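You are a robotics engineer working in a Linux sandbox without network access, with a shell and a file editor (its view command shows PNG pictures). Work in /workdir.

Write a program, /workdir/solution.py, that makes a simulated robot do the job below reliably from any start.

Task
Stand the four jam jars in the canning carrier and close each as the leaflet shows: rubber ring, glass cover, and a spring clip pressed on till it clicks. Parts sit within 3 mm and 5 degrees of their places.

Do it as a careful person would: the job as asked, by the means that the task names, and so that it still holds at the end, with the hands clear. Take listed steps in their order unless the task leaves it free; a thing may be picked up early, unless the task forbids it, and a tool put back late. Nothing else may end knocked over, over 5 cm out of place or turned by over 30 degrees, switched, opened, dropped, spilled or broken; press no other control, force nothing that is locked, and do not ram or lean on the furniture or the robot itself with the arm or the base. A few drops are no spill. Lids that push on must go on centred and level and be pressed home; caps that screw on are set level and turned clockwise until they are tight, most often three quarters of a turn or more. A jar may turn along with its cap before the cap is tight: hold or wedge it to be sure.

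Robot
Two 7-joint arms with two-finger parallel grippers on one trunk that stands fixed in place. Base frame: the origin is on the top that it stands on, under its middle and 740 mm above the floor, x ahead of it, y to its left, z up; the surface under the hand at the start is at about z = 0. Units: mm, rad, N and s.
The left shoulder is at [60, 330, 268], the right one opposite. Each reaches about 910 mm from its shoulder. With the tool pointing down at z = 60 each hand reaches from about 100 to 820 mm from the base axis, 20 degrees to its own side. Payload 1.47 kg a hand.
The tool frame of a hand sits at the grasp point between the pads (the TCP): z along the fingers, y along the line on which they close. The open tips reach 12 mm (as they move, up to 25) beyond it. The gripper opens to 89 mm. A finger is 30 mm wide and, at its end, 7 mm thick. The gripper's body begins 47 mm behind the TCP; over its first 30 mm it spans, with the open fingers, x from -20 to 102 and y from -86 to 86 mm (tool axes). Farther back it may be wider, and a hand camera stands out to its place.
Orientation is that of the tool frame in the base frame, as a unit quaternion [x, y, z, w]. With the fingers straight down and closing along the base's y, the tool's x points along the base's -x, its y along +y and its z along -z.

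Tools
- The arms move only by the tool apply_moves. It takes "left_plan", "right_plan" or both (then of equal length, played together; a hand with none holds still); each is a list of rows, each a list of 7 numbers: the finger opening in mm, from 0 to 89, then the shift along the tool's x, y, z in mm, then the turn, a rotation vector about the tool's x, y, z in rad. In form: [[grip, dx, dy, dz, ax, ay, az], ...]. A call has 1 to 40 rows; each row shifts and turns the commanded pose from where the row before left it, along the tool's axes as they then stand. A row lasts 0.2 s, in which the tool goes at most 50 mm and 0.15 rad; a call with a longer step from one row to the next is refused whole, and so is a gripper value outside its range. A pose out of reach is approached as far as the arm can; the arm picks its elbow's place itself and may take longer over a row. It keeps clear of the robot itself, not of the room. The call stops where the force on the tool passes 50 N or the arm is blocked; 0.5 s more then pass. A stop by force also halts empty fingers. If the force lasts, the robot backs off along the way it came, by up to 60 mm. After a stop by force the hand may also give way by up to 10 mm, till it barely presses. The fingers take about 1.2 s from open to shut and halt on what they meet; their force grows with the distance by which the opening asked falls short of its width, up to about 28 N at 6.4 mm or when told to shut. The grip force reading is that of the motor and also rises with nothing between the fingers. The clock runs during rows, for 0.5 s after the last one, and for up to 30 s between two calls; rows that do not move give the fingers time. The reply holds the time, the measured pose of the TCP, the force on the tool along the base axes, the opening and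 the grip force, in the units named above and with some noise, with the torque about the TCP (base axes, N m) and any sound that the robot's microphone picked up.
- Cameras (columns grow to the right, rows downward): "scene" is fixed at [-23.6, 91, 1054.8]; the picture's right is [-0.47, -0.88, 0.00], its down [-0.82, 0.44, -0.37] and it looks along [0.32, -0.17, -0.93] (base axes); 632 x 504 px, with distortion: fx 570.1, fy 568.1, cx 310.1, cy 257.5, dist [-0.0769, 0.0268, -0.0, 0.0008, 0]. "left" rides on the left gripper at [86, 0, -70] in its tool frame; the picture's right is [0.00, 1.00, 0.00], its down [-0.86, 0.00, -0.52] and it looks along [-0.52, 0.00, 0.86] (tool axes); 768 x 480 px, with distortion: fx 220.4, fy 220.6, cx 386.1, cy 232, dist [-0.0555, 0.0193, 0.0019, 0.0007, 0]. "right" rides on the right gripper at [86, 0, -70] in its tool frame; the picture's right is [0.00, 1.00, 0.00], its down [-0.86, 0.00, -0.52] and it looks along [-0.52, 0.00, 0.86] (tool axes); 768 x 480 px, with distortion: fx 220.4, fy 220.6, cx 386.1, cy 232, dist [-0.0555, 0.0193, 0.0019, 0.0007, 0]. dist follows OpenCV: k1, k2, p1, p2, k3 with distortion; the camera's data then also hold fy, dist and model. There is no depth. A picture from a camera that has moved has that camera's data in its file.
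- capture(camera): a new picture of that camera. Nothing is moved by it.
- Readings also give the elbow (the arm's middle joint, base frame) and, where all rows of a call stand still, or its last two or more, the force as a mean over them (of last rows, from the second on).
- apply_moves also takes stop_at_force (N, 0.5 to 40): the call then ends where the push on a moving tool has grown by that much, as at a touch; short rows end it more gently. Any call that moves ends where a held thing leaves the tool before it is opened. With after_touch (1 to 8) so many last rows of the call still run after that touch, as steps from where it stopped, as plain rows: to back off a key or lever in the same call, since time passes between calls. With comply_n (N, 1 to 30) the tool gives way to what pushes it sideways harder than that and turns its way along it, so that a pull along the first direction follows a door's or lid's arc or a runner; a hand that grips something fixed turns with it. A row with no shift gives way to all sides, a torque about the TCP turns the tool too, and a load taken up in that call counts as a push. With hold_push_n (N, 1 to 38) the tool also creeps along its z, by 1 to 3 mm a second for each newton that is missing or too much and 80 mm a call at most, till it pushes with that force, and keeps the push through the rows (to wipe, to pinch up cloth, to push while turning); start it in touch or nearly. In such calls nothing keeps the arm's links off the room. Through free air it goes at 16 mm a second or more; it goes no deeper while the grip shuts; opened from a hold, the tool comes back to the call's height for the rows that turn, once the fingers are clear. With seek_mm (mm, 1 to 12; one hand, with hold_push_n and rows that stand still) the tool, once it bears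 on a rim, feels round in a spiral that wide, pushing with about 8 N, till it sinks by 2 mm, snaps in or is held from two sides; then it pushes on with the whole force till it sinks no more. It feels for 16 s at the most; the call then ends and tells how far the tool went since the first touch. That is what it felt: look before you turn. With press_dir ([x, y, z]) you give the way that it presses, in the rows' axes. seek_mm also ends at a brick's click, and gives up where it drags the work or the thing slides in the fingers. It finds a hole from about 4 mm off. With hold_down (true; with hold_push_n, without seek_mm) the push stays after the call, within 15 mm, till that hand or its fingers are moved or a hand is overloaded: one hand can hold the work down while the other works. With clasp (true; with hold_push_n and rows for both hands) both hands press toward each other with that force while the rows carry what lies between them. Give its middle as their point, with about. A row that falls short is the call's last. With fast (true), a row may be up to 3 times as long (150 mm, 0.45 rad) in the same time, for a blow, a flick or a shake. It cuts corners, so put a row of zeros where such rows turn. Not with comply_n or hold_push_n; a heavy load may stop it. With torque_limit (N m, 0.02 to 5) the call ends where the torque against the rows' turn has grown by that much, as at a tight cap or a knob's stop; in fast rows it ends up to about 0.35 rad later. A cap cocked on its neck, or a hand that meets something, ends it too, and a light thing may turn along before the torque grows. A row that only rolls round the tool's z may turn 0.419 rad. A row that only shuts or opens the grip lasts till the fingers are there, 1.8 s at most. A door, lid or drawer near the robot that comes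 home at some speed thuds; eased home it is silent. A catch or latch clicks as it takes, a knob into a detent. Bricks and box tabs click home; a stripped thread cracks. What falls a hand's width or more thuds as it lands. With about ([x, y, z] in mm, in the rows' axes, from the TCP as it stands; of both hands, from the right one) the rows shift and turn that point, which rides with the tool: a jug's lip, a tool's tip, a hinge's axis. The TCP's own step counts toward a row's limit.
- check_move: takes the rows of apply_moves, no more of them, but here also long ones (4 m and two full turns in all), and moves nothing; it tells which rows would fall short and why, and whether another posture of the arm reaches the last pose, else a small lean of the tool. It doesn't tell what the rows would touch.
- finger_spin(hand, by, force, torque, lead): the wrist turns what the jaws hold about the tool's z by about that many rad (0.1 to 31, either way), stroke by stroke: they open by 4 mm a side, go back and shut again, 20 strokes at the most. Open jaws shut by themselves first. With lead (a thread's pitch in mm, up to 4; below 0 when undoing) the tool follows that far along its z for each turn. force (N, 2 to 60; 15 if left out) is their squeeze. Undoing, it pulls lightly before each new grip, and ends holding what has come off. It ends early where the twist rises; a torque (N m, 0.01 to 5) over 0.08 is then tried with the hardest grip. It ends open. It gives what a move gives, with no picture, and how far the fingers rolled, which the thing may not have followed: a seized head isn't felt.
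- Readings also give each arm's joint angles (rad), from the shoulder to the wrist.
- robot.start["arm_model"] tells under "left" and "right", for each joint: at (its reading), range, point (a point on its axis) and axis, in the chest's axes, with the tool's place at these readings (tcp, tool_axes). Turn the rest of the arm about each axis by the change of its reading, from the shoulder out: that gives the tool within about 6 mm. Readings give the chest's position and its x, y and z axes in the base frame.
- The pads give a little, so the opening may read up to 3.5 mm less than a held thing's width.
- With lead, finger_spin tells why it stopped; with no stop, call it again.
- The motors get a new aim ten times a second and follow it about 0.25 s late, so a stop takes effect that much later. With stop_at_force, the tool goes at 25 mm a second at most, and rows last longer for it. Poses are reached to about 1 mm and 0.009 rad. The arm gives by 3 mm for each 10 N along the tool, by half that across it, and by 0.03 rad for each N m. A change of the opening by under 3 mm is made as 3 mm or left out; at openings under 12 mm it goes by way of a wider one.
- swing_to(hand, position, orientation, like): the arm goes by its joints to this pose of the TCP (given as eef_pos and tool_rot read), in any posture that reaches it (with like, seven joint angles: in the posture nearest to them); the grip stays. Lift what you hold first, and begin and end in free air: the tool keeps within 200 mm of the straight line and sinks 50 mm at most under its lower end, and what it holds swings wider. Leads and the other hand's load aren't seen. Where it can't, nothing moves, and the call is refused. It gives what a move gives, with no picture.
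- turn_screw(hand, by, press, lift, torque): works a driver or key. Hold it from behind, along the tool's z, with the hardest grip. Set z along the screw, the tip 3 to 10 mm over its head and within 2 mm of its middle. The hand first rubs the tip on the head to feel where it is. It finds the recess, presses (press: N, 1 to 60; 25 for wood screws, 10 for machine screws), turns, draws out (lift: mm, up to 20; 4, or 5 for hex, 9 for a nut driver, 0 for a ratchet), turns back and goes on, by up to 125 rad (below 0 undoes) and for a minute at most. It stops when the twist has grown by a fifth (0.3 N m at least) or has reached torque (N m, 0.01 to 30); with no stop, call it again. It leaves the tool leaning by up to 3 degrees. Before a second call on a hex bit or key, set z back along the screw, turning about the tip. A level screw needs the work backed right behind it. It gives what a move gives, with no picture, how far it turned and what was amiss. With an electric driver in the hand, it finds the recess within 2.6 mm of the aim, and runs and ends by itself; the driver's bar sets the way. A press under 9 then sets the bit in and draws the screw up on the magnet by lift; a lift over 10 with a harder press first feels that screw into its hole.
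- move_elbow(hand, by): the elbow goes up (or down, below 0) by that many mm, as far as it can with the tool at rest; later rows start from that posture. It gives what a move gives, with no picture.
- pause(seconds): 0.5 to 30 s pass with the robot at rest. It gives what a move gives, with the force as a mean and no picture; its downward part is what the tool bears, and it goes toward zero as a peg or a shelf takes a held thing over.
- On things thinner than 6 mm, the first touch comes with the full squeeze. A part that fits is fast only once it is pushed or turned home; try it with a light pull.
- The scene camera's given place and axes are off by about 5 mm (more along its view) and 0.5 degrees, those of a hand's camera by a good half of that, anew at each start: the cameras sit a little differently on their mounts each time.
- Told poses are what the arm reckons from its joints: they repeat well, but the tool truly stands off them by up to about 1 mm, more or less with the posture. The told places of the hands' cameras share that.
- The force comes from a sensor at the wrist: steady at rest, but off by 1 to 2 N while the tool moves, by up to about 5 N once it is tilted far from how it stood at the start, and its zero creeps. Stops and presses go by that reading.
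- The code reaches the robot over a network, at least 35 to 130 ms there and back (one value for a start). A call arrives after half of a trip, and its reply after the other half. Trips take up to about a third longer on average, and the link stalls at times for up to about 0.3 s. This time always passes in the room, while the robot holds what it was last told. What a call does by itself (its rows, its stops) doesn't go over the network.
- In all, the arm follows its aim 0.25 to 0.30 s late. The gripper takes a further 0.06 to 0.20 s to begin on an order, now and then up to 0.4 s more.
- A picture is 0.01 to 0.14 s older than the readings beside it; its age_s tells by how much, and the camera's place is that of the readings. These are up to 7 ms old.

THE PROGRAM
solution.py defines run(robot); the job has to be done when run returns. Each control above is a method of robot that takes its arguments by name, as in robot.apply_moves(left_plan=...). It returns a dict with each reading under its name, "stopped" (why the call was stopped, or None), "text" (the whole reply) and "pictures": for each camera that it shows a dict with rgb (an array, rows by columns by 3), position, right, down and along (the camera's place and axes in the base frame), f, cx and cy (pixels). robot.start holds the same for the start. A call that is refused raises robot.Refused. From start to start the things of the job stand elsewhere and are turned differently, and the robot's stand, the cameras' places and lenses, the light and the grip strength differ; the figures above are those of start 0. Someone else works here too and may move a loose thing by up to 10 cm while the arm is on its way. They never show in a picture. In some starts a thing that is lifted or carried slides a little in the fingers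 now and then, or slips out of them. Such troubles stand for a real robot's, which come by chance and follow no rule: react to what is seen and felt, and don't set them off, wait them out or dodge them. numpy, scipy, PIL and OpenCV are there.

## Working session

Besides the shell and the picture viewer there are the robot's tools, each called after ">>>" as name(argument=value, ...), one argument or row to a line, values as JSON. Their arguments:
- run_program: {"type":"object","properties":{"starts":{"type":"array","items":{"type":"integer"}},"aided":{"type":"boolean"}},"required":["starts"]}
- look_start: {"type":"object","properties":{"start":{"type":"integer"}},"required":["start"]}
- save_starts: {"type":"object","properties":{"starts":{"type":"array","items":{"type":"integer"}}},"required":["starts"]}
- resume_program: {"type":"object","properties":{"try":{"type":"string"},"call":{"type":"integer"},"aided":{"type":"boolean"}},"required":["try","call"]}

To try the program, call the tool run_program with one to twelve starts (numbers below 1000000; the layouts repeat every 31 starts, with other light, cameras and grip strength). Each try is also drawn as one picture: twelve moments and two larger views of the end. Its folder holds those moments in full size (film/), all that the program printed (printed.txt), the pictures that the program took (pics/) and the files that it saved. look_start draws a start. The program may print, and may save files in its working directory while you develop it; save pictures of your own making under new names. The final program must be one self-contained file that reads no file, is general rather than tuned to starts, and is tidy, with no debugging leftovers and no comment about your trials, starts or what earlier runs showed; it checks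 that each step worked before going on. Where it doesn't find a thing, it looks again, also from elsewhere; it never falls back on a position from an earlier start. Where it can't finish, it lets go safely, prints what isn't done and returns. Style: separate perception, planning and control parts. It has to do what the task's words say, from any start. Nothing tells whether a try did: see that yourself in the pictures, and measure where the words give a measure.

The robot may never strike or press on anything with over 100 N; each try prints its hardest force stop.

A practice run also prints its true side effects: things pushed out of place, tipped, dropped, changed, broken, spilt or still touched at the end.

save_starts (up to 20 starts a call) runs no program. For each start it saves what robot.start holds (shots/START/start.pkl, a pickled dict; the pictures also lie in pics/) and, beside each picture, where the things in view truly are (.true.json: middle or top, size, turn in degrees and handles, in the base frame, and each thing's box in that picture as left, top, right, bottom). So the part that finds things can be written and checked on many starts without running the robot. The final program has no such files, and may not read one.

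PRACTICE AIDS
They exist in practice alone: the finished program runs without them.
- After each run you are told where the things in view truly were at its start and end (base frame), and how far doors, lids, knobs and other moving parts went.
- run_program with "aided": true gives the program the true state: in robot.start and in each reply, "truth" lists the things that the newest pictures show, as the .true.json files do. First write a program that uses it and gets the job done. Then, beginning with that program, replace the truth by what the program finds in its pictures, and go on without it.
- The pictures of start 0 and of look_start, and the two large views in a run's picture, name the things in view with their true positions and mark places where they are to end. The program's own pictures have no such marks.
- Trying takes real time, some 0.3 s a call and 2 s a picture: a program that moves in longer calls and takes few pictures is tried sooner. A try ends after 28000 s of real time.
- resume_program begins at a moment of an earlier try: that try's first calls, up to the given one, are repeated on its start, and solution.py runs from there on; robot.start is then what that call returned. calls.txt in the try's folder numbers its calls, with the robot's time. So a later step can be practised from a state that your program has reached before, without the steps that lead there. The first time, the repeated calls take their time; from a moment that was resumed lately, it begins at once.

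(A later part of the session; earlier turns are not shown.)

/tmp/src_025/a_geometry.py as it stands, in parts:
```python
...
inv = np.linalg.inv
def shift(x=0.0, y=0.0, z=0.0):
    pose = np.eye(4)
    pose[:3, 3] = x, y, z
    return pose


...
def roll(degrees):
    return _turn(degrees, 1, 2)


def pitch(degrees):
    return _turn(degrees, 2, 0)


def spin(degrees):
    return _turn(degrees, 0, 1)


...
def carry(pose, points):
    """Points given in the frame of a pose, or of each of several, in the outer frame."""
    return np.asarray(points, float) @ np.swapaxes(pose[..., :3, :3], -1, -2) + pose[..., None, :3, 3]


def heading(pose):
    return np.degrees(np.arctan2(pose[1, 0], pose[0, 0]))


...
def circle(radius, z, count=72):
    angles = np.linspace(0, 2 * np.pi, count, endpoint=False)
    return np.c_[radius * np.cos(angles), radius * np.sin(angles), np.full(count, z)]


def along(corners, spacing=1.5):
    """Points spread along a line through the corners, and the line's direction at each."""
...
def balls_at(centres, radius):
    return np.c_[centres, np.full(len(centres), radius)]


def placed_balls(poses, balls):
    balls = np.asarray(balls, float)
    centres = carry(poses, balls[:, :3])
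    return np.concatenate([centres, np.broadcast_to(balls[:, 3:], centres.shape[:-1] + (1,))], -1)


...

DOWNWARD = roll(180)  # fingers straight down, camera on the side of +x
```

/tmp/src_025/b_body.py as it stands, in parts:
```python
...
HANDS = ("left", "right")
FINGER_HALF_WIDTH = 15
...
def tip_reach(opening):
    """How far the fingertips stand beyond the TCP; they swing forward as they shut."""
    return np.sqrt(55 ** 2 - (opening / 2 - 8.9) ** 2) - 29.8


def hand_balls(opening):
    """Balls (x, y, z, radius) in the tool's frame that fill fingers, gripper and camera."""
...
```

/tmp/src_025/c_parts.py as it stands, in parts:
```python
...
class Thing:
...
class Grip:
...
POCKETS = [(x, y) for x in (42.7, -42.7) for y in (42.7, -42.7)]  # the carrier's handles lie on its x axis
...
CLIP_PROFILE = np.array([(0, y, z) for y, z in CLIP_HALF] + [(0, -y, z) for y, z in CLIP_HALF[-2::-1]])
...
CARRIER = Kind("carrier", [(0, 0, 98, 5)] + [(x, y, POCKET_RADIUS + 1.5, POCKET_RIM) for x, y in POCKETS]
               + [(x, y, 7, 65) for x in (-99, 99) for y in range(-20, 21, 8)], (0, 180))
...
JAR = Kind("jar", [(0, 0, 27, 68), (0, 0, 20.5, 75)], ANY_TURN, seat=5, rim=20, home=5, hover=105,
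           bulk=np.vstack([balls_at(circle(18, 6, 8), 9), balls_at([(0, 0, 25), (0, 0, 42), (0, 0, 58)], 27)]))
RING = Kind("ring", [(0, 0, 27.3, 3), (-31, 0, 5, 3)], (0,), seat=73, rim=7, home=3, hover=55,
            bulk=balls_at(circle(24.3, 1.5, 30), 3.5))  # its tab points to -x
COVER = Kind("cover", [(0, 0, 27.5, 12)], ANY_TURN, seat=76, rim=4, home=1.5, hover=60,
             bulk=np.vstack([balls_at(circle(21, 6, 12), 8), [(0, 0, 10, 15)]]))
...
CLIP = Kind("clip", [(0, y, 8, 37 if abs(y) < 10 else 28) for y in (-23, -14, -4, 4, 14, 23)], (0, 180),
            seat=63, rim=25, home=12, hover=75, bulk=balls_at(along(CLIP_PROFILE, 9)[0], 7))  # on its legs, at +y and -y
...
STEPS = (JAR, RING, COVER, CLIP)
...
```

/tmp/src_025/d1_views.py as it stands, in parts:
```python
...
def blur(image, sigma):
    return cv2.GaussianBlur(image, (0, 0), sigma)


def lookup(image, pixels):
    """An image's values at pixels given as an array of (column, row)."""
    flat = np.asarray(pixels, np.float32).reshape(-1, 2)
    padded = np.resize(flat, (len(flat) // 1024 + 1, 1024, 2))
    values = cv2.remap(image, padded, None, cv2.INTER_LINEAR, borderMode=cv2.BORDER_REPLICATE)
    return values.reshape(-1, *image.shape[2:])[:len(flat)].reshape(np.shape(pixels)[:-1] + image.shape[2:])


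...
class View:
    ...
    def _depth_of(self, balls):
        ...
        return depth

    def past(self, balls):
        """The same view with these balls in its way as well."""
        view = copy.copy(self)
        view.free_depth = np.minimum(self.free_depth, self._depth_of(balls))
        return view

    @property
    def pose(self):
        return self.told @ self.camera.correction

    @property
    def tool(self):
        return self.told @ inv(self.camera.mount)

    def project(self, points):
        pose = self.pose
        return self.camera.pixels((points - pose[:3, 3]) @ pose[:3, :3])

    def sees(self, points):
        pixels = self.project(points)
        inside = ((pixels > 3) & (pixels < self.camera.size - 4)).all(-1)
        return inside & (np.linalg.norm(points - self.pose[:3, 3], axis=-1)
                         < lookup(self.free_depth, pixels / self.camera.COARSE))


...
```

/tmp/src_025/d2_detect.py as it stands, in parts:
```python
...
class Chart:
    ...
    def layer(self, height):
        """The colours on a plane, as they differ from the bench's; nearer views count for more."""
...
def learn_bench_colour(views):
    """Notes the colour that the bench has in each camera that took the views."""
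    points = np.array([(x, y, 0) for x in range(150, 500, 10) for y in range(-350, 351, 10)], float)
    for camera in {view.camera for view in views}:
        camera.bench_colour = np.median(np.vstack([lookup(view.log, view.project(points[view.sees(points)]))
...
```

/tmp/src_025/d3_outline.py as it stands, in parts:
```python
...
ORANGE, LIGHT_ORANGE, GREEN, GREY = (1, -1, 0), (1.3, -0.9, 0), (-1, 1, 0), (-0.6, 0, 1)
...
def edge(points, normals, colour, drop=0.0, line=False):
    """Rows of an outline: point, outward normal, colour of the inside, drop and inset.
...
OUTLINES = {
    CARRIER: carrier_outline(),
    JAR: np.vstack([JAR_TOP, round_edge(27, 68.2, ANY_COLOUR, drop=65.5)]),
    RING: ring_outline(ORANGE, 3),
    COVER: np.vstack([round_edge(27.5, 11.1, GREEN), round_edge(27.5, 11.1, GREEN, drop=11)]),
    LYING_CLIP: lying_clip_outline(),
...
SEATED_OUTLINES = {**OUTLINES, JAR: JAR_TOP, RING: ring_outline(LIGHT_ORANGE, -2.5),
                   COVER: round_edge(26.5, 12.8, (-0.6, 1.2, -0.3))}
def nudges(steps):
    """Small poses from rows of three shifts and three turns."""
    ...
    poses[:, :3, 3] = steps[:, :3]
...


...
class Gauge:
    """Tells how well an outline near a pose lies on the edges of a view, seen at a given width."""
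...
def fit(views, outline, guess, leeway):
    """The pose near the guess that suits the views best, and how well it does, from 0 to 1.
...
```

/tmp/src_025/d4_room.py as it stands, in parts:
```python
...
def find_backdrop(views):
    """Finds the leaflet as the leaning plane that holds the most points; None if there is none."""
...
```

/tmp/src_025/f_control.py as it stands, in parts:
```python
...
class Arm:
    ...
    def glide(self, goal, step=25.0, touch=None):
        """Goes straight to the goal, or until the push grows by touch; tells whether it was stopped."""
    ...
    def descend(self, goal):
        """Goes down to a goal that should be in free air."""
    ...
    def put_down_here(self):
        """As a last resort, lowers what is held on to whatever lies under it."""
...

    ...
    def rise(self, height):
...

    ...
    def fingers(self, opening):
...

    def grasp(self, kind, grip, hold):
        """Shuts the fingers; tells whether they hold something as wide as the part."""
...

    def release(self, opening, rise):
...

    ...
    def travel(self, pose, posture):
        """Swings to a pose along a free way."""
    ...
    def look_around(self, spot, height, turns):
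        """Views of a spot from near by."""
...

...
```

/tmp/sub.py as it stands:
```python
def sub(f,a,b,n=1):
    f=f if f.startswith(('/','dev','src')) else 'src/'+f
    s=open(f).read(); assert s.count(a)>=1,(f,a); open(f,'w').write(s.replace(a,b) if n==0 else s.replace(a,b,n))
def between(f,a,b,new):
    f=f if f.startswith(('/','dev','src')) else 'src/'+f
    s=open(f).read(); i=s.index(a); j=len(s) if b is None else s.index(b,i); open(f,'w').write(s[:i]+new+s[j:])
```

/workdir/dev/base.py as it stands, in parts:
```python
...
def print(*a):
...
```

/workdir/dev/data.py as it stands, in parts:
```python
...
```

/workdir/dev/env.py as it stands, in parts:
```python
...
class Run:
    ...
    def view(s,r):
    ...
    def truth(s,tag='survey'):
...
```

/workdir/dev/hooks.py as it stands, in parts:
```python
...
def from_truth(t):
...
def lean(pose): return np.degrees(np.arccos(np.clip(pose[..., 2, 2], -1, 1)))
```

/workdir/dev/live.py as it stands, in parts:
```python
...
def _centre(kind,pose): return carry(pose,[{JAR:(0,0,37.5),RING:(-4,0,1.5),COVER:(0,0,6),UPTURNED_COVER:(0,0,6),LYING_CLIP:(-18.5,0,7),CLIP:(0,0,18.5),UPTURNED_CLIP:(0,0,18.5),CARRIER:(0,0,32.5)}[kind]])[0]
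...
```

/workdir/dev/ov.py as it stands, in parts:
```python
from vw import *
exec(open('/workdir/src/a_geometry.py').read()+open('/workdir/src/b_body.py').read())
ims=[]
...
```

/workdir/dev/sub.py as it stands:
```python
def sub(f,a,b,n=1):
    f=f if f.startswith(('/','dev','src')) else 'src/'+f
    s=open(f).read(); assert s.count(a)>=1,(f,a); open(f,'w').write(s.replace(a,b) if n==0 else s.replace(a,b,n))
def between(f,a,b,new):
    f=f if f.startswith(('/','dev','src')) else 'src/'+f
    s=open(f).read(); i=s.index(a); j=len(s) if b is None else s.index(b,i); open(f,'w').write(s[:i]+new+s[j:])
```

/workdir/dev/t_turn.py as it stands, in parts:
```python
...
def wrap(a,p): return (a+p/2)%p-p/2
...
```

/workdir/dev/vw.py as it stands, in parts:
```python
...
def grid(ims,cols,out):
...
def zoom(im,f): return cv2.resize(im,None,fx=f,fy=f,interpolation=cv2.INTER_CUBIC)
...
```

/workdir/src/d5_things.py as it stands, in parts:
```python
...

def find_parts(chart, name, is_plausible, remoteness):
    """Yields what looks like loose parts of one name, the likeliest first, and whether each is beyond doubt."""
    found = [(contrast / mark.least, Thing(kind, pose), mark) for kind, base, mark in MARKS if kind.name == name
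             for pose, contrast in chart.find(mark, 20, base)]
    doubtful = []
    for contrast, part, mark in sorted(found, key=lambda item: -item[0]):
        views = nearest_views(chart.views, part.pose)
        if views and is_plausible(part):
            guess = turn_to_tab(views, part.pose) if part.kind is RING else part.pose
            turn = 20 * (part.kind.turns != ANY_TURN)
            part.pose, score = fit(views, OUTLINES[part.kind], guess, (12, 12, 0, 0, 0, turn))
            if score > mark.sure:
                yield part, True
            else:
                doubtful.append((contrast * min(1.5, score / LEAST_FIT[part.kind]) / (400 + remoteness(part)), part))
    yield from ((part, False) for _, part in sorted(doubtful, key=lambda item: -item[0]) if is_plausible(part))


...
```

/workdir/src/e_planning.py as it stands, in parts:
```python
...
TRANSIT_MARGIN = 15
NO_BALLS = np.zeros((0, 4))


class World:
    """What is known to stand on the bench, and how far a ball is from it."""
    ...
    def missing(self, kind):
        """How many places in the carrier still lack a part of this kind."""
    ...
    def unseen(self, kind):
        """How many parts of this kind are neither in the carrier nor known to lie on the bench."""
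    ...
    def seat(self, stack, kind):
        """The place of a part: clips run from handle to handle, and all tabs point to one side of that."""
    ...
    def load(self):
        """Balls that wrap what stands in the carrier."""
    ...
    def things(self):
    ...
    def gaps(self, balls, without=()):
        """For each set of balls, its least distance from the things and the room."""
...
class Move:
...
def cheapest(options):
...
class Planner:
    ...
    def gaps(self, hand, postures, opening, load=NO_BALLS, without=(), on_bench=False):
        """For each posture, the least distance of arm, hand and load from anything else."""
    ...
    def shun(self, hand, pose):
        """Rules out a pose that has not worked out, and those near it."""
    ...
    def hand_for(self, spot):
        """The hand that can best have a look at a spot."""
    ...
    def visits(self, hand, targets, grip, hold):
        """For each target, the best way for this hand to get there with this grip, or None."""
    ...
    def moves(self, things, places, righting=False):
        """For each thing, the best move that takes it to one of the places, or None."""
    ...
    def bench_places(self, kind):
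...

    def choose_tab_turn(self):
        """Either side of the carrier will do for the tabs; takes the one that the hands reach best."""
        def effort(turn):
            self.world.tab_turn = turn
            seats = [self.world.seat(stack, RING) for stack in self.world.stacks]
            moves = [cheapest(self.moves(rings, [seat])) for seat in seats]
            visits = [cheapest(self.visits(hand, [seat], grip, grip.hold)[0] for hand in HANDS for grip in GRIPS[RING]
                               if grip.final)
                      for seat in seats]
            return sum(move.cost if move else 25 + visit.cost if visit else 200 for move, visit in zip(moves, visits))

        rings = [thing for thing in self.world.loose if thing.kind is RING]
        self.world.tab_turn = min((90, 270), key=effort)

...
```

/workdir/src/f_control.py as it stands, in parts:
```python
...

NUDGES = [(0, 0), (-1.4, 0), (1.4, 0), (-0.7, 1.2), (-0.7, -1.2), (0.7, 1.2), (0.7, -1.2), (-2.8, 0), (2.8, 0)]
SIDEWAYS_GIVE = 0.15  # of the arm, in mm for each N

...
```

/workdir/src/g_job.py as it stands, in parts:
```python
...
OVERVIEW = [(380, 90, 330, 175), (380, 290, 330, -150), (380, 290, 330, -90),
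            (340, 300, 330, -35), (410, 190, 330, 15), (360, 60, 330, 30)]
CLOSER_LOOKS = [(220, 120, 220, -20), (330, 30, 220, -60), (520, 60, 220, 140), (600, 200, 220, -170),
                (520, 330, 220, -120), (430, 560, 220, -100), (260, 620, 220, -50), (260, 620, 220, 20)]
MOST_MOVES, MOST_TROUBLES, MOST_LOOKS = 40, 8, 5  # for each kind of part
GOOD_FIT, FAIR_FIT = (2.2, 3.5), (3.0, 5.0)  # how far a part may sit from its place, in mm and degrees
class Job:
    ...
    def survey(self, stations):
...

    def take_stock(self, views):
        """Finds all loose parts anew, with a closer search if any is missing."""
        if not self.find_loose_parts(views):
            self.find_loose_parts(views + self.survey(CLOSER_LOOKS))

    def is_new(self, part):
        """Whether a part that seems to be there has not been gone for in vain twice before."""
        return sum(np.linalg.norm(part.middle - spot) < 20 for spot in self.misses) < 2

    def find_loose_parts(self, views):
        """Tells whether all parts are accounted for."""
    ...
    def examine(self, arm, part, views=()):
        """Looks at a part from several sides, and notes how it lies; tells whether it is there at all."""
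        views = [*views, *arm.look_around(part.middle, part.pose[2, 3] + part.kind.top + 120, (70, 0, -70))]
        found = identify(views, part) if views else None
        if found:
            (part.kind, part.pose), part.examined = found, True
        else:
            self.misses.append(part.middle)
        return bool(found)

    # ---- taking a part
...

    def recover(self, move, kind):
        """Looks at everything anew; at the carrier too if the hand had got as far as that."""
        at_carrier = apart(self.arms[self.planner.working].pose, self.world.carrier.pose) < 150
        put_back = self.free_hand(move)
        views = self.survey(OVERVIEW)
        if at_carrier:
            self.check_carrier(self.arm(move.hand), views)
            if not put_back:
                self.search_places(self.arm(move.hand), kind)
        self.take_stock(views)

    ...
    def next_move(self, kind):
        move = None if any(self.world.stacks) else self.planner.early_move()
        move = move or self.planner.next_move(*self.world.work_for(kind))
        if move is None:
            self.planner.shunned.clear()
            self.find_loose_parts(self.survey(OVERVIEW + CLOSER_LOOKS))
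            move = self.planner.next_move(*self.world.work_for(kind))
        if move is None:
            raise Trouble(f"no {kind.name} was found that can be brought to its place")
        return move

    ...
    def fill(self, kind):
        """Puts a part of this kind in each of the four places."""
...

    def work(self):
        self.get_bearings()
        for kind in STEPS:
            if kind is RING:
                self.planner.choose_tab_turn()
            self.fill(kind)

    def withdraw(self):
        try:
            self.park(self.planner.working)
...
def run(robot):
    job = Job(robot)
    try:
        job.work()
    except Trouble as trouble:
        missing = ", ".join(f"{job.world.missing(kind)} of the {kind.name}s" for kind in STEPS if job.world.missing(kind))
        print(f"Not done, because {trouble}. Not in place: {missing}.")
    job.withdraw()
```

View /workdir/view/a.png

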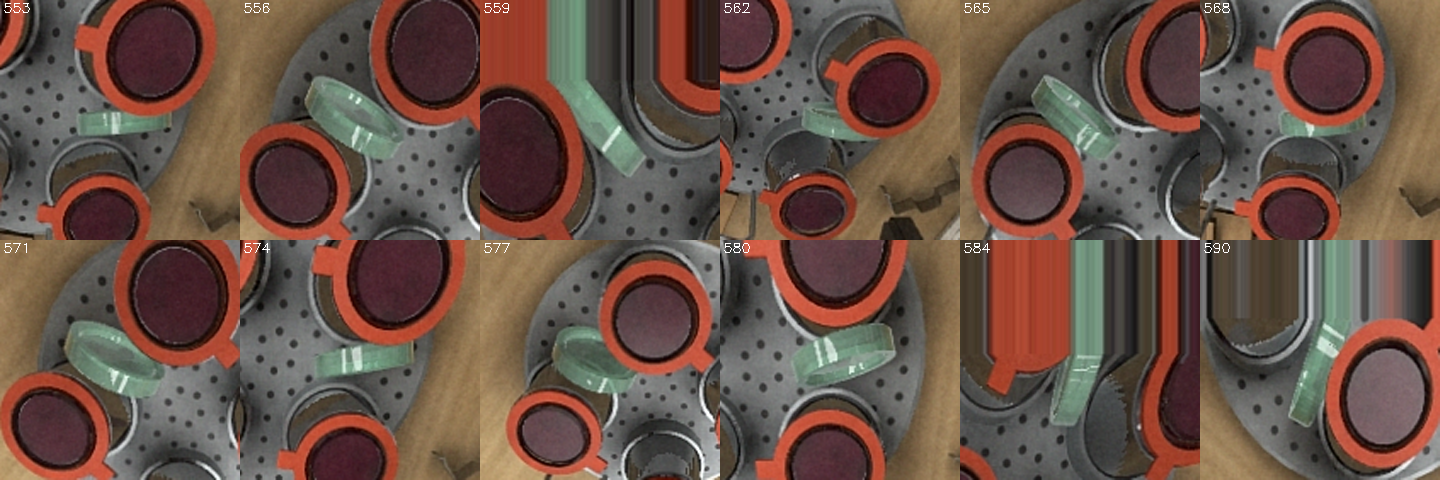

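```bash
cd /workdir && cat > dev/t_tab.py <<'EOF'
exec(open('/workdir/dev/env.py').read())
import re
rows=[]
for run in sum((runs(p) for p in sys.argv[1:]),[]):
    X=Run(run); 
    if not any('clip' in t['name'] and abs(t['centre'][2]-82)<1 for t in X.R[-1]['truth']): continue
    views=[]
    for r in X.R[-2:]:
        T=[from_truth(t) for t in r['truth'] if 'clip' not in t['name']]; views.append(X.view(r))
    C=[t for t in T if t and t.kind is CARRIER][0].pose; J=[t for t in T if t and t.kind is JAR]
    covers=np.vstack([placed_balls(shift(*j.pose[:2,3],76),COVER.bulk) for j in J])
    for t in X.R[-1]['truth']:
        c=np.array(t['centre'][:2]); j=min(J,key=lambda j:np.linalg.norm(j.middle-c))
        if 'sealing' in t['name']:
            a=np.degrees(np.arctan2(*(j.middle-c)[::-1])); true=heading(C)+90+180*round((a-heading(C)-90)/180); guess=shift(*j.middle,73)@spin(true)
            pose,s=fit(views,SEATED_OUTLINES[RING],guess,(2,2,0,0,0,12))
            tab=SEATED_OUTLINES[RING]; tab=tab[tab[:,0]<-27.4]
            p2,s2=fit(views,tab,pose,(0,0,0,0,0,8))
            rows.append([0,s,wrap(heading(pose)-t['yaw'],90),s2,wrap(heading(p2)-t['yaw'],90),np.mean([Gauge(v,tab,guess,1).share_seen for v in views])])
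        if 'clip' in t['name'] and abs(t['centre'][2]-82)<1:
            pose,s=fit(views,OUTLINES[CLIP],shift(*j.middle,63)@spin(heading(C)+92),(3,3,0,0,0,10))
            rows.append([1,s,wrap(heading(pose)-t['yaw'],90),0,0,1])
a=np.array(rows)
for k in (0,1):
    b=a[(a[:,0]==k)&(a[:,5]>0.6)]; print(len(b),'mean',b.mean(0),'std',b.std(0)); print(np.percentile(b,[0,5,95,100],axis=0))
EOF
python3 dev/t_tab.py '024*' '025*' '023*'
```

```text
76 mean [ 0.    0.14 -0.1   0.35 -0.17  1.  ] std [0.   0.05 1.41 0.26 1.59 0.  ]
[[ 0.    0.02 -4.44 -0.09 -5.99  1.  ]
 [ 0.    0.06 -2.39 -0.05 -3.03  1.  ]
 [ 0.    0.21  2.33  0.61  2.47  1.  ]
 [ 0.    0.24  2.77  0.63  3.03  1.  ]]
51 mean [1.   0.36 0.06 0.   0.   1.  ] std [0.   0.06 1.73 0.   0.   0.  ]
[[ 1.    0.23 -6.08  0.    0.    1.  ]
 [ 1.    0.26 -1.    0.    0.    1.  ]
 [ 1.    0.45  2.    0.    0.    1.  ]
 [ 1.    0.47  8.24  0.    0.    1.  ]]
```

```bash
cd /workdir && cat > src/d6_strays.py <<'EOF'


# ---- finding a part that has fallen among other things and may lie any way round

# Spots along the edges of a part, and the colour that tells it from what is behind it.
WIRES = {
    RING: (np.vstack([circle(27.3, 1.5, 30), circle(21.2, 1.5, 24)]), ORANGE),
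    COVER: (np.vstack([circle(27.5, 0.5, 30), circle(27.5, 11.5, 30)]), GREEN),
    CLIP: (np.vstack([along(CLIP_PROFILE, 4)[0] + (x, 0, 0) for x in (-7, 7)]), (0.2, 0.4, 0.6)),
}


class EdgeCloud:
    """For the open space round a spot, how much the views agree that there is an edge of some colour."""
    STEP = 2.0

    def __init__(self, views, colour, spot, gaps):
        self.low = np.r_[spot - 140, -10]
        self.grid = self.low + self.STEP * np.stack(np.indices((141, 141, 76), np.float32), -1)
        total, count = np.zeros((2, *self.grid.shape[:3]), np.float32)
        for view in views:
            slope = np.hypot(*np.gradient(blur(view.log @ np.float32(colour), 0.8)))
            seen = view.sees(self.grid)
            total += seen * lookup(slope / (slope + 0.08) - 0.35, view.project(self.grid))
            count += seen
        room = np.array([gaps(np.c_[layer.reshape(-1, 3), np.zeros(layer[..., 0].size)][:, None]) for layer in self.grid])
        room = np.minimum(room.reshape(count.shape), self.grid[..., 2] + 1)
        self.evidence = np.where(room > 1.5, total / (count + 1), np.clip((room + 2) / 6, -1, 0) - 0.1).astype(np.float32)

    def search(self, wire):
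        """The pose in which the wire lies best on the edges, and how well it does."""
        dice = np.random.default_rng(0)

        def judge(poses, evidence):
            cells = np.moveaxis((carry(poses, wire) - self.low) / self.STEP, -1, 0)
            return ndimage.map_coordinates(evidence, cells, order=1, cval=-0.3).mean(-1)

        coarse = ndimage.gaussian_filter(ndimage.maximum_filter(self.evidence, 3), 0.8)
        anchors = self.grid.reshape(-1, 3)[dice.choice(np.argsort(self.evidence, None)[-6000:], 150000)]
        poses = np.tile(np.eye(4), (len(anchors), 1, 1))
        poses[:, :3, :3] = Rotation.from_quat(dice.normal(size=(len(anchors), 4))).as_matrix()
        poses[:, :3, 3] = anchors - (poses[:, :3, :3] @ dice.choice(wire, len(anchors))[..., None])[..., 0]
        for keep, stride, evidence in ((1500, 3, coarse), (300, 1.5, coarse), (100, 1, self.evidence), (10, 0.4, self.evidence)):
            poses = poses[np.argsort(judge(poses, evidence))[-keep:]]
            for _ in range(8):
                steps = stride * dice.normal(size=(keep * 12, 6)) * [1, 1, 1, 2, 2, 2] * (np.arange(keep * 12) % 12 > 0)[:, None]
                tries = poses[:, None] @ nudges(steps).reshape(keep, 12, 4, 4)
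                scores = judge(tries, evidence)
                poses = tries[np.arange(keep), scores.argmax(1)]
        return poses[scores.max(1).argmax()], scores.max()
EOF
cat > dev/t_stray.py <<'EOF'
"t_stray.py run kind a-b : search offline in the views a..b"
exec(open('/workdir/dev/env.py').read())
def world_of(T):
    w=World(); C=[t for t in T if 'carrier' in t['name']][0]; w.carrier=from_truth(C)
    for st,p in zip(w.stacks,POCKETS):
        c=(w.carrier.pose@shift(*p))[:2,3]
        for k,n,z in ((JAR,'jam',43),(RING,'sealing',75),(COVER,'cover',82),(CLIP,'clip',82)):
            S=[t for t in T if n in t['name'] and abs(t['centre'][2]-z)<2 and np.linalg.norm(t['centre'][:2]-c)<8 and t['tilt']<4]
            if not S: break
            if k is JAR: c=np.array(S[0]['centre'][:2])
            if k is RING: w.tab_turn=90 if (inv(w.carrier.pose)@[*S[0]['centre'][:2],0,1])[1]<(inv(w.carrier.pose)@[*c,0,1])[1] else 270
            st.append(Thing(k,shift(*c,k.seat)@spin(heading(w.carrier.pose)+w.tab_turn),stack=st))
    return w
def search(run,kind,lo,hi,show=True):
    X=Run(run); R=[r for r in X.R if lo<=r['n']<=hi]; T=list({(t['name'],tuple(t['centre'])):t for r in R for t in r['truth']}.values()); w=world_of(T)
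    V=[X.view(r).past(w.load()) for r in R]; t0=time.time()
    wire,colour=WIRES[kind]; cloud=EdgeCloud(V,colour,w.carrier.middle,w.gaps); t1=time.time(); pose,s=cloud.search(wire)
    t=min([t for t in T if {'ring':'sealing'}.get(kind.name,kind.name) in t['name']],key=lambda t:np.linalg.norm(t['centre']-_centre(kind,pose)))
    print(run,kind.name,len(V),'score %.2f'%s,'err',_centre(kind,pose)-t['centre'],'lean %.0f'%lean(pose),t['tilt'],t['centre'],'time %.0f %.0f'%(t1-t0,time.time()-t1),flush=True)
    ims=[]
    for v in V:
        P=v.project(carry(pose,wire)); c=P.mean(0).round(); im=zoom(cv2.getRectSubPix(v.bgr,(111,111),tuple(map(float,c))),2)
        for p in (P-c+55.5)*2-0.5: cv2.circle(im,(int(p[0]*16),int(p[1]*16)),12,(0,255,255),-1,cv2.LINE_AA,4)
        ims.append(im)
    return ims,pose,w,X
if sys.argv[0].endswith('t_stray.py'):
    ims=[]
    for i in range(1,len(sys.argv),3): ims+=search(sys.argv[i],globals()[sys.argv[i+1].upper()],*map(int,sys.argv[i+2].split('-')))[0][:6]
    grid(ims,6,'a.png')
EOF
cat build.sh; python3 dev/t_stray.py 025_start110 cover 553-577 025_start110 ring 553-577 025_start110 clip 553-577
```

```text
#!/bin/bash
# usage: build.sh [extra dev files]  -> solution.py
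cd /workdir; cat src/[a-z]*_*.py "$@" > solution.py; python3 -m pyflakes solution.py 2>/dev/null | grep -v hooks | head; python3 -m py_compile solution.pyTraceback (most recent call last):
  File "/workdir/dev/t_stray.py", line 28, in <module>
    for i in range(1,len(sys.argv),3): ims+=search(sys.argv[i],globals()[sys.argv[i+1].upper()],*map(int,sys.argv[i+2].split('-')))[0][:6]
                                            ~~~~~~^^^^^^^^^^^^^^^^^^^^^^^^^^^^^^^^^^^^^^^^^^^^^^^^^^^^^^^^^^^^^^^^^^^^^^^^^^^^^^^^^
  File "/workdir/dev/t_stray.py", line 18, in search
    t=min([t for t in T if {'ring':'sealing'}.get(kind.name,kind.name) in t['name']],key=lambda t:np.linalg.norm(t['centre']-_centre(kind,pose)))
  File "/workdir/dev/t_stray.py", line 18, in <lambda>
    t=min([t for t in T if {'ring':'sealing'}.get(kind.name,kind.name) in t['name']],key=lambda t:np.linalg.norm(t['centre']-_centre(kind,pose)))
                                                                                                                             ^^^^^^^
NameError: name '_centre' is not defined
```

```bash
cd /workdir && python3 - <<'EOF'
exec(open('dev/sub.py').read())
sub('dev/t_stray.py','def world_of(T):','''def _centre(kind,pose): return carry(pose,[{JAR:(0,0,37.5),RING:(0,0,1.5),COVER:(0,0,6),CLIP:(0,0,18.5)}[kind]])[0]
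def world_of(T):''')
EOF
python3 dev/t_stray.py 025_start110 cover 553-577 025_start110 ring 553-577 025_start110 clip 553-577
```

```text
025_start110 cover 9 score 0.07 err [-87.64  41.43  45.84] lean 165 101 [408.0, -156.0, 32.0] time 4 3
025_start110 ring 9 score 0.11 err [7.76 0.7  5.28] lean 7 0 [313.0, -115.0, 75.0] time 4 2
025_start110 clip 9 score 0.32 err [-228.41   40.89   23.45] lean 90 90 [482.0, -320.0, 7.0] time 4 2
```

View /workdir/view/a.png

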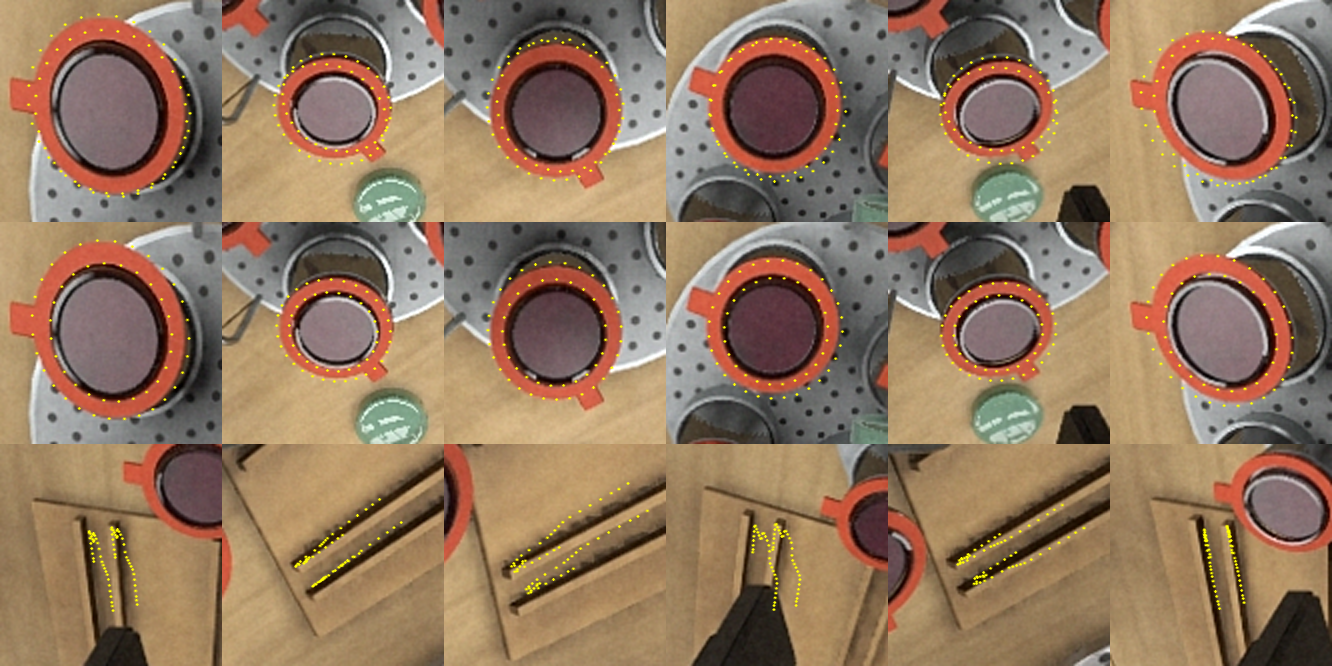

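```bash
cd /workdir && python3 - <<'EOF'
exec(open('dev/sub.py').read())
between('src/d6_strays.py','# Spots along the edges','    def search(self, wire):','''WIRES = {
    RING: np.vstack([circle(27.3, 1.5, 30), circle(21.2, 1.5, 24)]),
    COVER: np.vstack([circle(27.5, 0.5, 30), circle(27.5, 11.5, 30)]),
    CLIP: np.vstack([along(CLIP_PROFILE, 4)[0] + (x, 0, 0) for x in (-7, 7)]),
}
HUES = {RING: (1.25, -0.62, -0.62), COVER: (-6, 12, -6)}  # scaled so that the part exceeds the bench by 1 or more


def edge_image(view, kind, known):
    """How much each pixel speaks for an edge of the part on its ray, or against it; known parts count for nothing."""
    likeness = np.clip(2 * blur((view.log - view.camera.bench_colour) @ np.float32(HUES[kind]), 0.7) - 0.5, 0, 1)
    likeness = blur(cv2.morphologyEx(likeness, cv2.MORPH_CLOSE, np.ones((3, 3))), 1.2)
    image = np.interp(likeness, (0, 0.5, 1), (-0.6, 1, 0.3)).astype(np.float32)
    return np.where(view.covered_by(known), np.minimum(image, 0), image)


class EdgeCloud:
    """For the open space round a spot, how much the views agree that there is an edge."""
    STEP = 2.0

    def __init__(self, views, images, spot, gaps):
        self.low = np.r_[spot - 140, -10]
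        self.grid = self.low + self.STEP * np.stack(np.indices((141, 141, 76), np.float32), -1)
        total, count = np.zeros((2, *self.grid.shape[:3]), np.float32)
        for view, image in zip(views, images):
            seen = view.sees(self.grid)
            total += seen * lookup(image, view.project(self.grid))
            count += seen
        room = np.array([gaps(balls_at(layer.reshape(-1, 3), 0)[:, None]) for layer in self.grid])
        room = np.minimum(room.reshape(count.shape), self.grid[..., 2] + 1)
        self.evidence = np.minimum(total / (count + 1), np.interp(room, (-6, -1, 1), (-1, 0, 1))).astype(np.float32)

''')
sub('src/d1_views.py','''    @property
    def pose(self):
        return self.told @ self.camera.correction
''','''    def covered_by(self, balls):
        """The pixels in which these balls would show."""
        return cv2.resize(self._depth_of(balls), tuple(self.camera.size), interpolation=cv2.INTER_NEAREST) < 1e4

    @property
    def pose(self):
        return self.told @ self.camera.correction
''')
sub('dev/t_stray.py',"wire,colour=WIRES[kind]; cloud=EdgeCloud(V,colour,w.carrier.middle,w.gaps)","""learn_bench_colour(X.views('survey')[:12]); t0=time.time()
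    known=np.vstack([NO_BALLS]+[placed_balls(p.pose,p.kind.bulk) for p in w.things()+[from_truth(t) for t in T if t['tilt']<3 and t['centre'][2]<18] if p and p.kind is kind])
    wire=WIRES[kind]; cloud=EdgeCloud(V,[edge_image(v,kind,known) for v in V],w.carrier.middle,w.gaps)""")
EOF
grep -n "def search" src/d6_strays.py; python3 dev/t_stray.py 025_start110 cover 553-577 025_start110 ring 553-577 025_start110 cover 553-562
```

```text
37:    def search(self, wire):
025_start110 cover 9 score 0.21 err [2.61 1.18 0.2 ] lean 99 101 [408.0, -156.0, 32.0] time 4 2
025_start110 ring 9 score 0.11 err [-75.05 -87.76 -50.99] lean 60 0 [312.0, -200.0, 75.0] time 4 2
025_start110 cover 4 score 0.17 err [3.17 1.03 0.57] lean 80 101 [408.0, -156.0, 32.0] time 3 2
```

View /workdir/view/a.png

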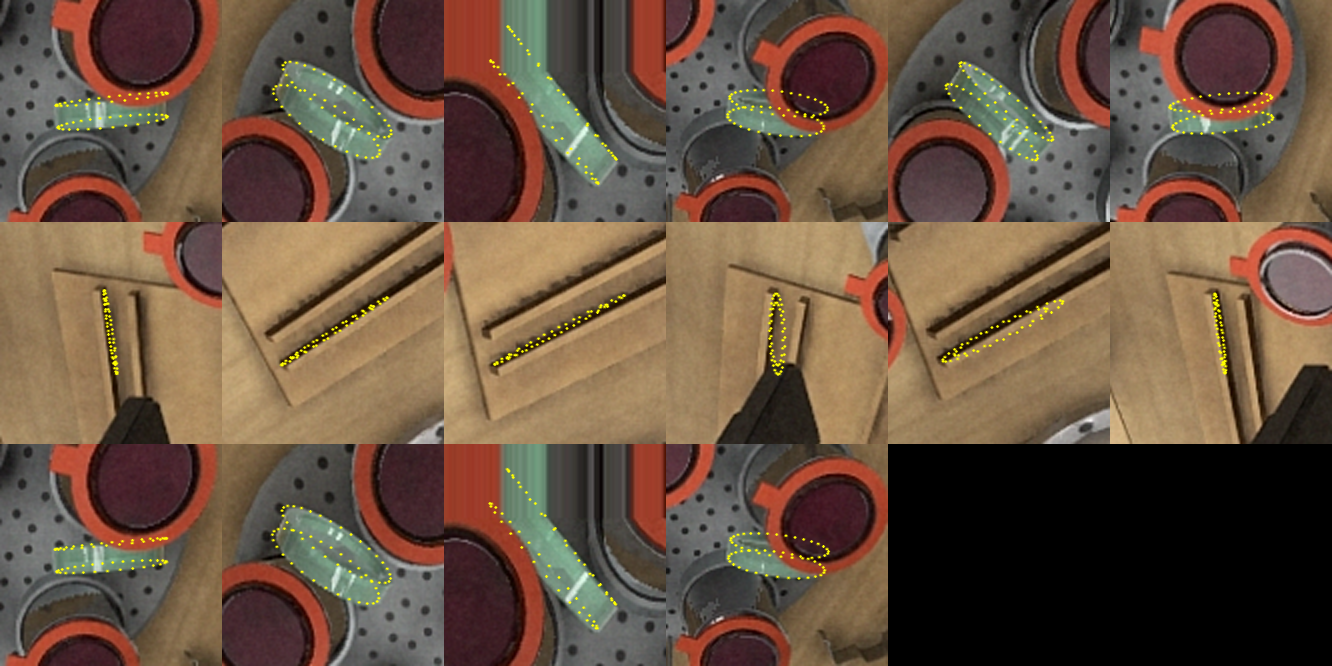

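```bash
cd /workdir && python3 - <<'EOF'
exec(open('dev/sub.py').read())
# perception
sub('src/d6_strays.py','''    likeness = blur(cv2.morphologyEx(likeness, cv2.MORPH_CLOSE, np.ones((3, 3))), 1.2)
''','''    likeness *= view.brightness > view.camera.bench_colour.mean() - 1.2
    likeness = blur(cv2.morphologyEx(likeness, cv2.MORPH_CLOSE, np.ones((3, 3))), 1.2)
''')
open('src/d6_strays.py','a').write('''

def find_stray(views, kind, world):
    """The pose of a part that lies in or by the carrier and is not among the known ones, or None."""
    if kind not in HUES or not views:
        return None
    known = np.vstack([NO_BALLS] + [placed_balls(part.pose, part.kind.bulk) for part in world.things()
                                    if part.kind.name == kind.name])
    cloud = EdgeCloud(views, [edge_image(view, kind, known) for view in views], world.carrier.middle, world.gaps)
    pose, score = cloud.search(WIRES[kind])
    return pose if score > 0.08 else None
''')
sub('src/e_planning.py','''NO_BALLS = np.zeros((0, 4))
''','')
sub('src/a_geometry.py','''DOWNWARD = roll(180)''','''NO_BALLS = np.zeros((0, 4))
DOWNWARD = roll(180)''')
# parts
open('src/c_parts.py','a').write('''
# Where a part that lies any way round can be pinched: the width there, and frames whose y is the line of closing.
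ROUND_ABOUT = [spin(turn) for turn in range(0, 360, 20)]
PINCHES = {
    RING: {3: [turn @ shift(24.3, 0, 1.5) @ roll(90) for turn in ROUND_ABOUT],
           6: [turn @ shift(0, 24.3, 1.5) for turn in ROUND_ABOUT]},
    COVER: {12: [turn @ shift(25, 0, 6) @ roll(90) for turn in ROUND_ABOUT],
            55: [turn @ shift(z=6) for turn in ROUND_ABOUT[:9]]},
    CLIP: {3: [shift(0, y, z) for y in (-29.2, 29.2) for z in (8, 18)] + [shift(0, y, 26.3) @ roll(90) for y in (-20, 20)],
           14: [shift(*point) @ spin(90) for point in along(CLIP_PROFILE, 10)[0]],
           21.6: [shift(z=32)], 61: [shift(z=10), shift(z=20)]},
}
''')
# planning
sub('src/e_planning.py','''    def choose_tab_turn(self):''','''    def pinches(self, part):
        """Yields the grips on a part that lies any way round in which the fingers touch nothing else, the best first."""
        found = []
        ways = [(spin(side) @ pitch(turn) @ shift(across, 0, depth), abs(across) / 6 + (10 - depth) / 2) for side in (0, 180)
                for turn in range(0, 360, 15) for across in (0, -10, 10) for depth in (6, 10)]
        for width, frames in PINCHES[part.kind].items():
            opening = max(width + 10, 16)
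            holds = np.array([frame @ way @ shift(z=-tip_reach(width)) for frame in frames for way, _ in ways])
            tools = part.pose @ holds
            x, y, z = np.moveaxis(carry(inv(holds), WIRES[part.kind]), -1, 0)
            in_the_way = (np.abs(x) < FINGER_HALF_WIDTH + 2) & (np.abs(y) > width / 2 + 2) & (z < tip_reach(width) + 2)
            for index in np.flatnonzero((tools[:, 2, 2] < -0.5) & ~in_the_way.any(1)):
                balls = placed_balls(np.array([tools[index] @ shift(z=-back) for back in (0, 12, 24, 36)]), hand_balls(opening))
                room = min(self.world.gaps(balls).min(), (balls[..., 2] - balls[..., 3]).min())
                if room > 0:
                    cost = ways[index % len(ways)][1] + max(0, 6 - room) + 6 * (1 + tools[index, 2, 2]) + 2 * (width < 6)
                    found.append(Grip(holds[index], width, opening, cost))
        return sorted(found, key=lambda grip: grip.cost)

    def rescue(self, part):
        """A move that takes a part that lies any way round to the open bench, where it is let go at a slant; or None."""
        lifted = replace(part, kind=replace(part.kind, turns=(0,), hover=max(50, 140 - part.pose[2, 3])))
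        places = self.bench_places(part.kind)
        for grip in self.pinches(part)[:150]:
            for hand in sorted(HANDS, key=lambda hand: hand != self.working):
                pick = self.visits(hand, [lifted], grip, grip.hold)[0]
                place = pick and cheapest(visit for slant in (-30, 30) for visit in self.visits(
                    hand, places, grip, shift(z=55) @ DOWNWARD @ roll(slant * (grip.width < 50))))
                if place:
                    return Move(hand, grip, pick, place, grip.cost)
        return None

    def choose_tab_turn(self):''')
sub('src/e_planning.py','''        """Yields the grips on a part''','''        """The grips on a part''')
# control
sub('src/f_control.py','''NUDGES = [(0, 0), (-1.4, 0), (1.4, 0), (-0.7, 1.2), (-0.7, -1.2), (0.7, 1.2), (0.7, -1.2), (-2.8, 0), (2.8, 0)]
''','''# Along the tool's x and y. Looking down at a slant, the camera tends to see a place a little too far along x.
NUDGES = np.add([(0, 0), (-1.2, 0), (1.4, 0), (-0.5, 1.2), (-0.5, -1.2), (0.7, 1.2), (0.7, -1.2), (-2.6, 0), (2.8, 0)],
                (-0.5, 0))
''')
# job
sub('src/g_job.py','''    def take_stock(self, views):
        """Finds all loose parts anew, with a closer search if any is missing."""
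        if not self.find_loose_parts(views):
            self.find_loose_parts(views + self.survey(CLOSER_LOOKS))
''','''    def take_stock(self, views):
        """Finds all loose parts anew; if any is missing, it is looked for in the carrier and from nearer by."""
        for _ in range(MOST_RESCUES):
            if self.find_loose_parts(views):
                return
            if not self.rescue(next(filter(self.world.missing, STEPS))):
                break
            views = self.survey(OVERVIEW)
        self.find_loose_parts(views + self.survey(CLOSER_LOOKS))
''')
sub('src/g_job.py','MOST_MOVES, MOST_TROUBLES, MOST_LOOKS = 40, 8, 5 ','MOST_MOVES, MOST_TROUBLES, MOST_LOOKS, MOST_RESCUES = 40, 10, 5, 4 ')
sub('src/g_job.py','''        """Whether a part that seems to be there has not been gone for in vain twice before."""''','''        """Whether a part that seems to be there has not been gone for in vain before; a single miss may be chance."""''')
sub('src/g_job.py','''        else:
            self.misses.append(part.middle)
        return bool(found)''','''        else:
            self.misses += [part.middle] * (2 if views else 1)
        return bool(found)''')
sub('src/g_job.py','''    def recover(self, move, kind):''','''    def rescue(self, kind):
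        """Tries to get a part that has fallen into the carrier out on to the bench; tells whether there was one to try."""
        world = self.world
        if kind not in PINCHES or not world.unseen(kind):
            return False
        arm = self.arm(self.planner.hand_for(world.carrier.middle))
        views = [view.past(world.load()) for side in range(0, 360, 90)
                 for view in arm.look_around((world.carrier.pose @ spin(side) @ shift(55))[:2, 3], 175, (70, -70))]
        pose = find_stray(views, kind, world)
        move = None if pose is None else self.planner.rescue(Thing(kind, pose))
        if move is None:
            return False
        arm, grip, opening = self.arm(move.hand), move.grip, move.grip.opening
        with contextlib.suppress(Trouble):
            arm.fingers(opening)
            arm.travel(move.pick.hover, move.pick.posture)
            for tool in (move.pick.hover @ shift(z=-35), pose @ grip.hold @ shift(z=-35), pose @ grip.hold):
                arm.descend(tool)
            if arm.grasp(kind, grip, grip.hold) and not arm.glide(move.pick.hover, 5, touch=10):
                arm.travel(move.place.hover, move.place.posture)
                arm.put_down_here()
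                opening = max(opening, 50)
        self.planner.shun(move.hand, move.pick.hover)
        arm.release(opening, 0)
        arm.glide(arm.aim @ shift(z=-35))
        arm.rise(max(0, 150 - arm.aim[2, 3]))
        return True

    def recover(self, move, kind):''')
sub('src/g_job.py','''            self.planner.shunned.clear()
            self.find_loose_parts(self.survey(OVERVIEW + CLOSER_LOOKS))
''','''            self.planner.shunned.clear()
            self.take_stock(self.survey(OVERVIEW))
''')
sub('src/g_job.py','''    def work(self):''','''    def true_up(self):
        """Pressing on the clips may have jolted a ring round; its jar is then turned half of that back, by its clip."""
        world = self.world
        views = self.arm(self.planner.working).look_around(world.carrier.middle, 175, (100, 30, -30, -100))
        for stack in world.stacks:
            _, ring, _, clip = stack
            place = world.seat(stack, RING).pose
            askew = wrap(heading(measure_tab(views, ring.pose)) - heading(place))
            move = abs(askew) > FAIR_FIT[1] - 2 and cheapest(self.planner.moves([clip], [clip]))
            if move:
                arm = self.arm(move.hand)
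                arm.fingers(move.grip.opening)
                arm.travel(move.pick.hover, move.pick.posture)
                arm.descend(shift(z=0.5) @ move.pick.pose @ move.grip.hold)
                arm.fingers(move.grip.width - 5)
                arm.glide(arm.aim @ spin(np.clip(askew / 2, -3.5, 3.5)))
                arm.release(move.grip.opening, CLIP.hover)

    def work(self):''')
sub('src/g_job.py','''            self.fill(kind)

''','''            self.fill(kind)
        self.true_up()

''')
sub('src/g_job.py','''Not in place: {missing}.")''','''Not in place: {missing or 'nothing'}.")''')
sub('src/d5_things.py','''def find_parts(chart''','''def measure_tab(views, ring):
    """The pose of a ring under its cover, where little but its tab is left to go by."""
    return fit(views, SEATED_OUTLINES[RING], ring, (2, 2, 0, 0, 0, 12))[0]


def find_parts(chart''')
EOF
./build.sh && python3 dev/lint.py
cat > dev/t_rescue.py <<'EOF'
exec(open('/workdir/dev/t_stray.py').read())
for i in range(1,len(sys.argv),3):
    kind=globals()[sys.argv[i+1].upper()]; ims,pose,w,X=search(sys.argv[i],kind,*map(int,sys.argv[i+2].split('-')))
    w.on_bench=X.w.on_bench+[t.middle for t in X.truth()]; w.room=find_backdrop(X.views('survey')[:12]); X.p.world=w
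    t0=time.time(); G=X.p.pinches(Thing(kind,pose)); print(len(G),'pinches',time.time()-t0)
    for g in G[:3]: T=pose@g.hold; print('  w',g.width,'cost %.1f'%g.cost,(inv(w.carrier.pose)@T)[:3,3],(inv(w.carrier.pose)@T)[:3,2])
    m=X.p.rescue(Thing(kind,pose)); print(m and (m.hand,m.grip.width,m.cost,m.pick.hover[:3,3],m.place.hover[:3,3]),time.time()-t0)
EOF
python3 dev/t_rescue.py 025_start110 cover 553-577
```

```text
unused run
025_start110 cover 9 score 0.21 err [2.61 1.22 0.24] lean 99 101 [408.0, -156.0, 32.0] time 4 2
32 pinches 1.1917929649353027
  w 55 cost 1.3 [-7.22 51.09 44.  ] [ 0.18 -0.05 -0.98]
  w 55 cost 1.3 [-7.22 51.09 44.  ] [ 0.18 -0.05 -0.98]
  w 55 cost 2.9 [-7.93 51.28 47.93] [ 0.18 -0.05 -0.98]
('left', 55, np.float64(1.3360304096248259), array([ 411.21, -152.67,  150.82]), array([490., 225., 115.])) 3.0343918800354004
```

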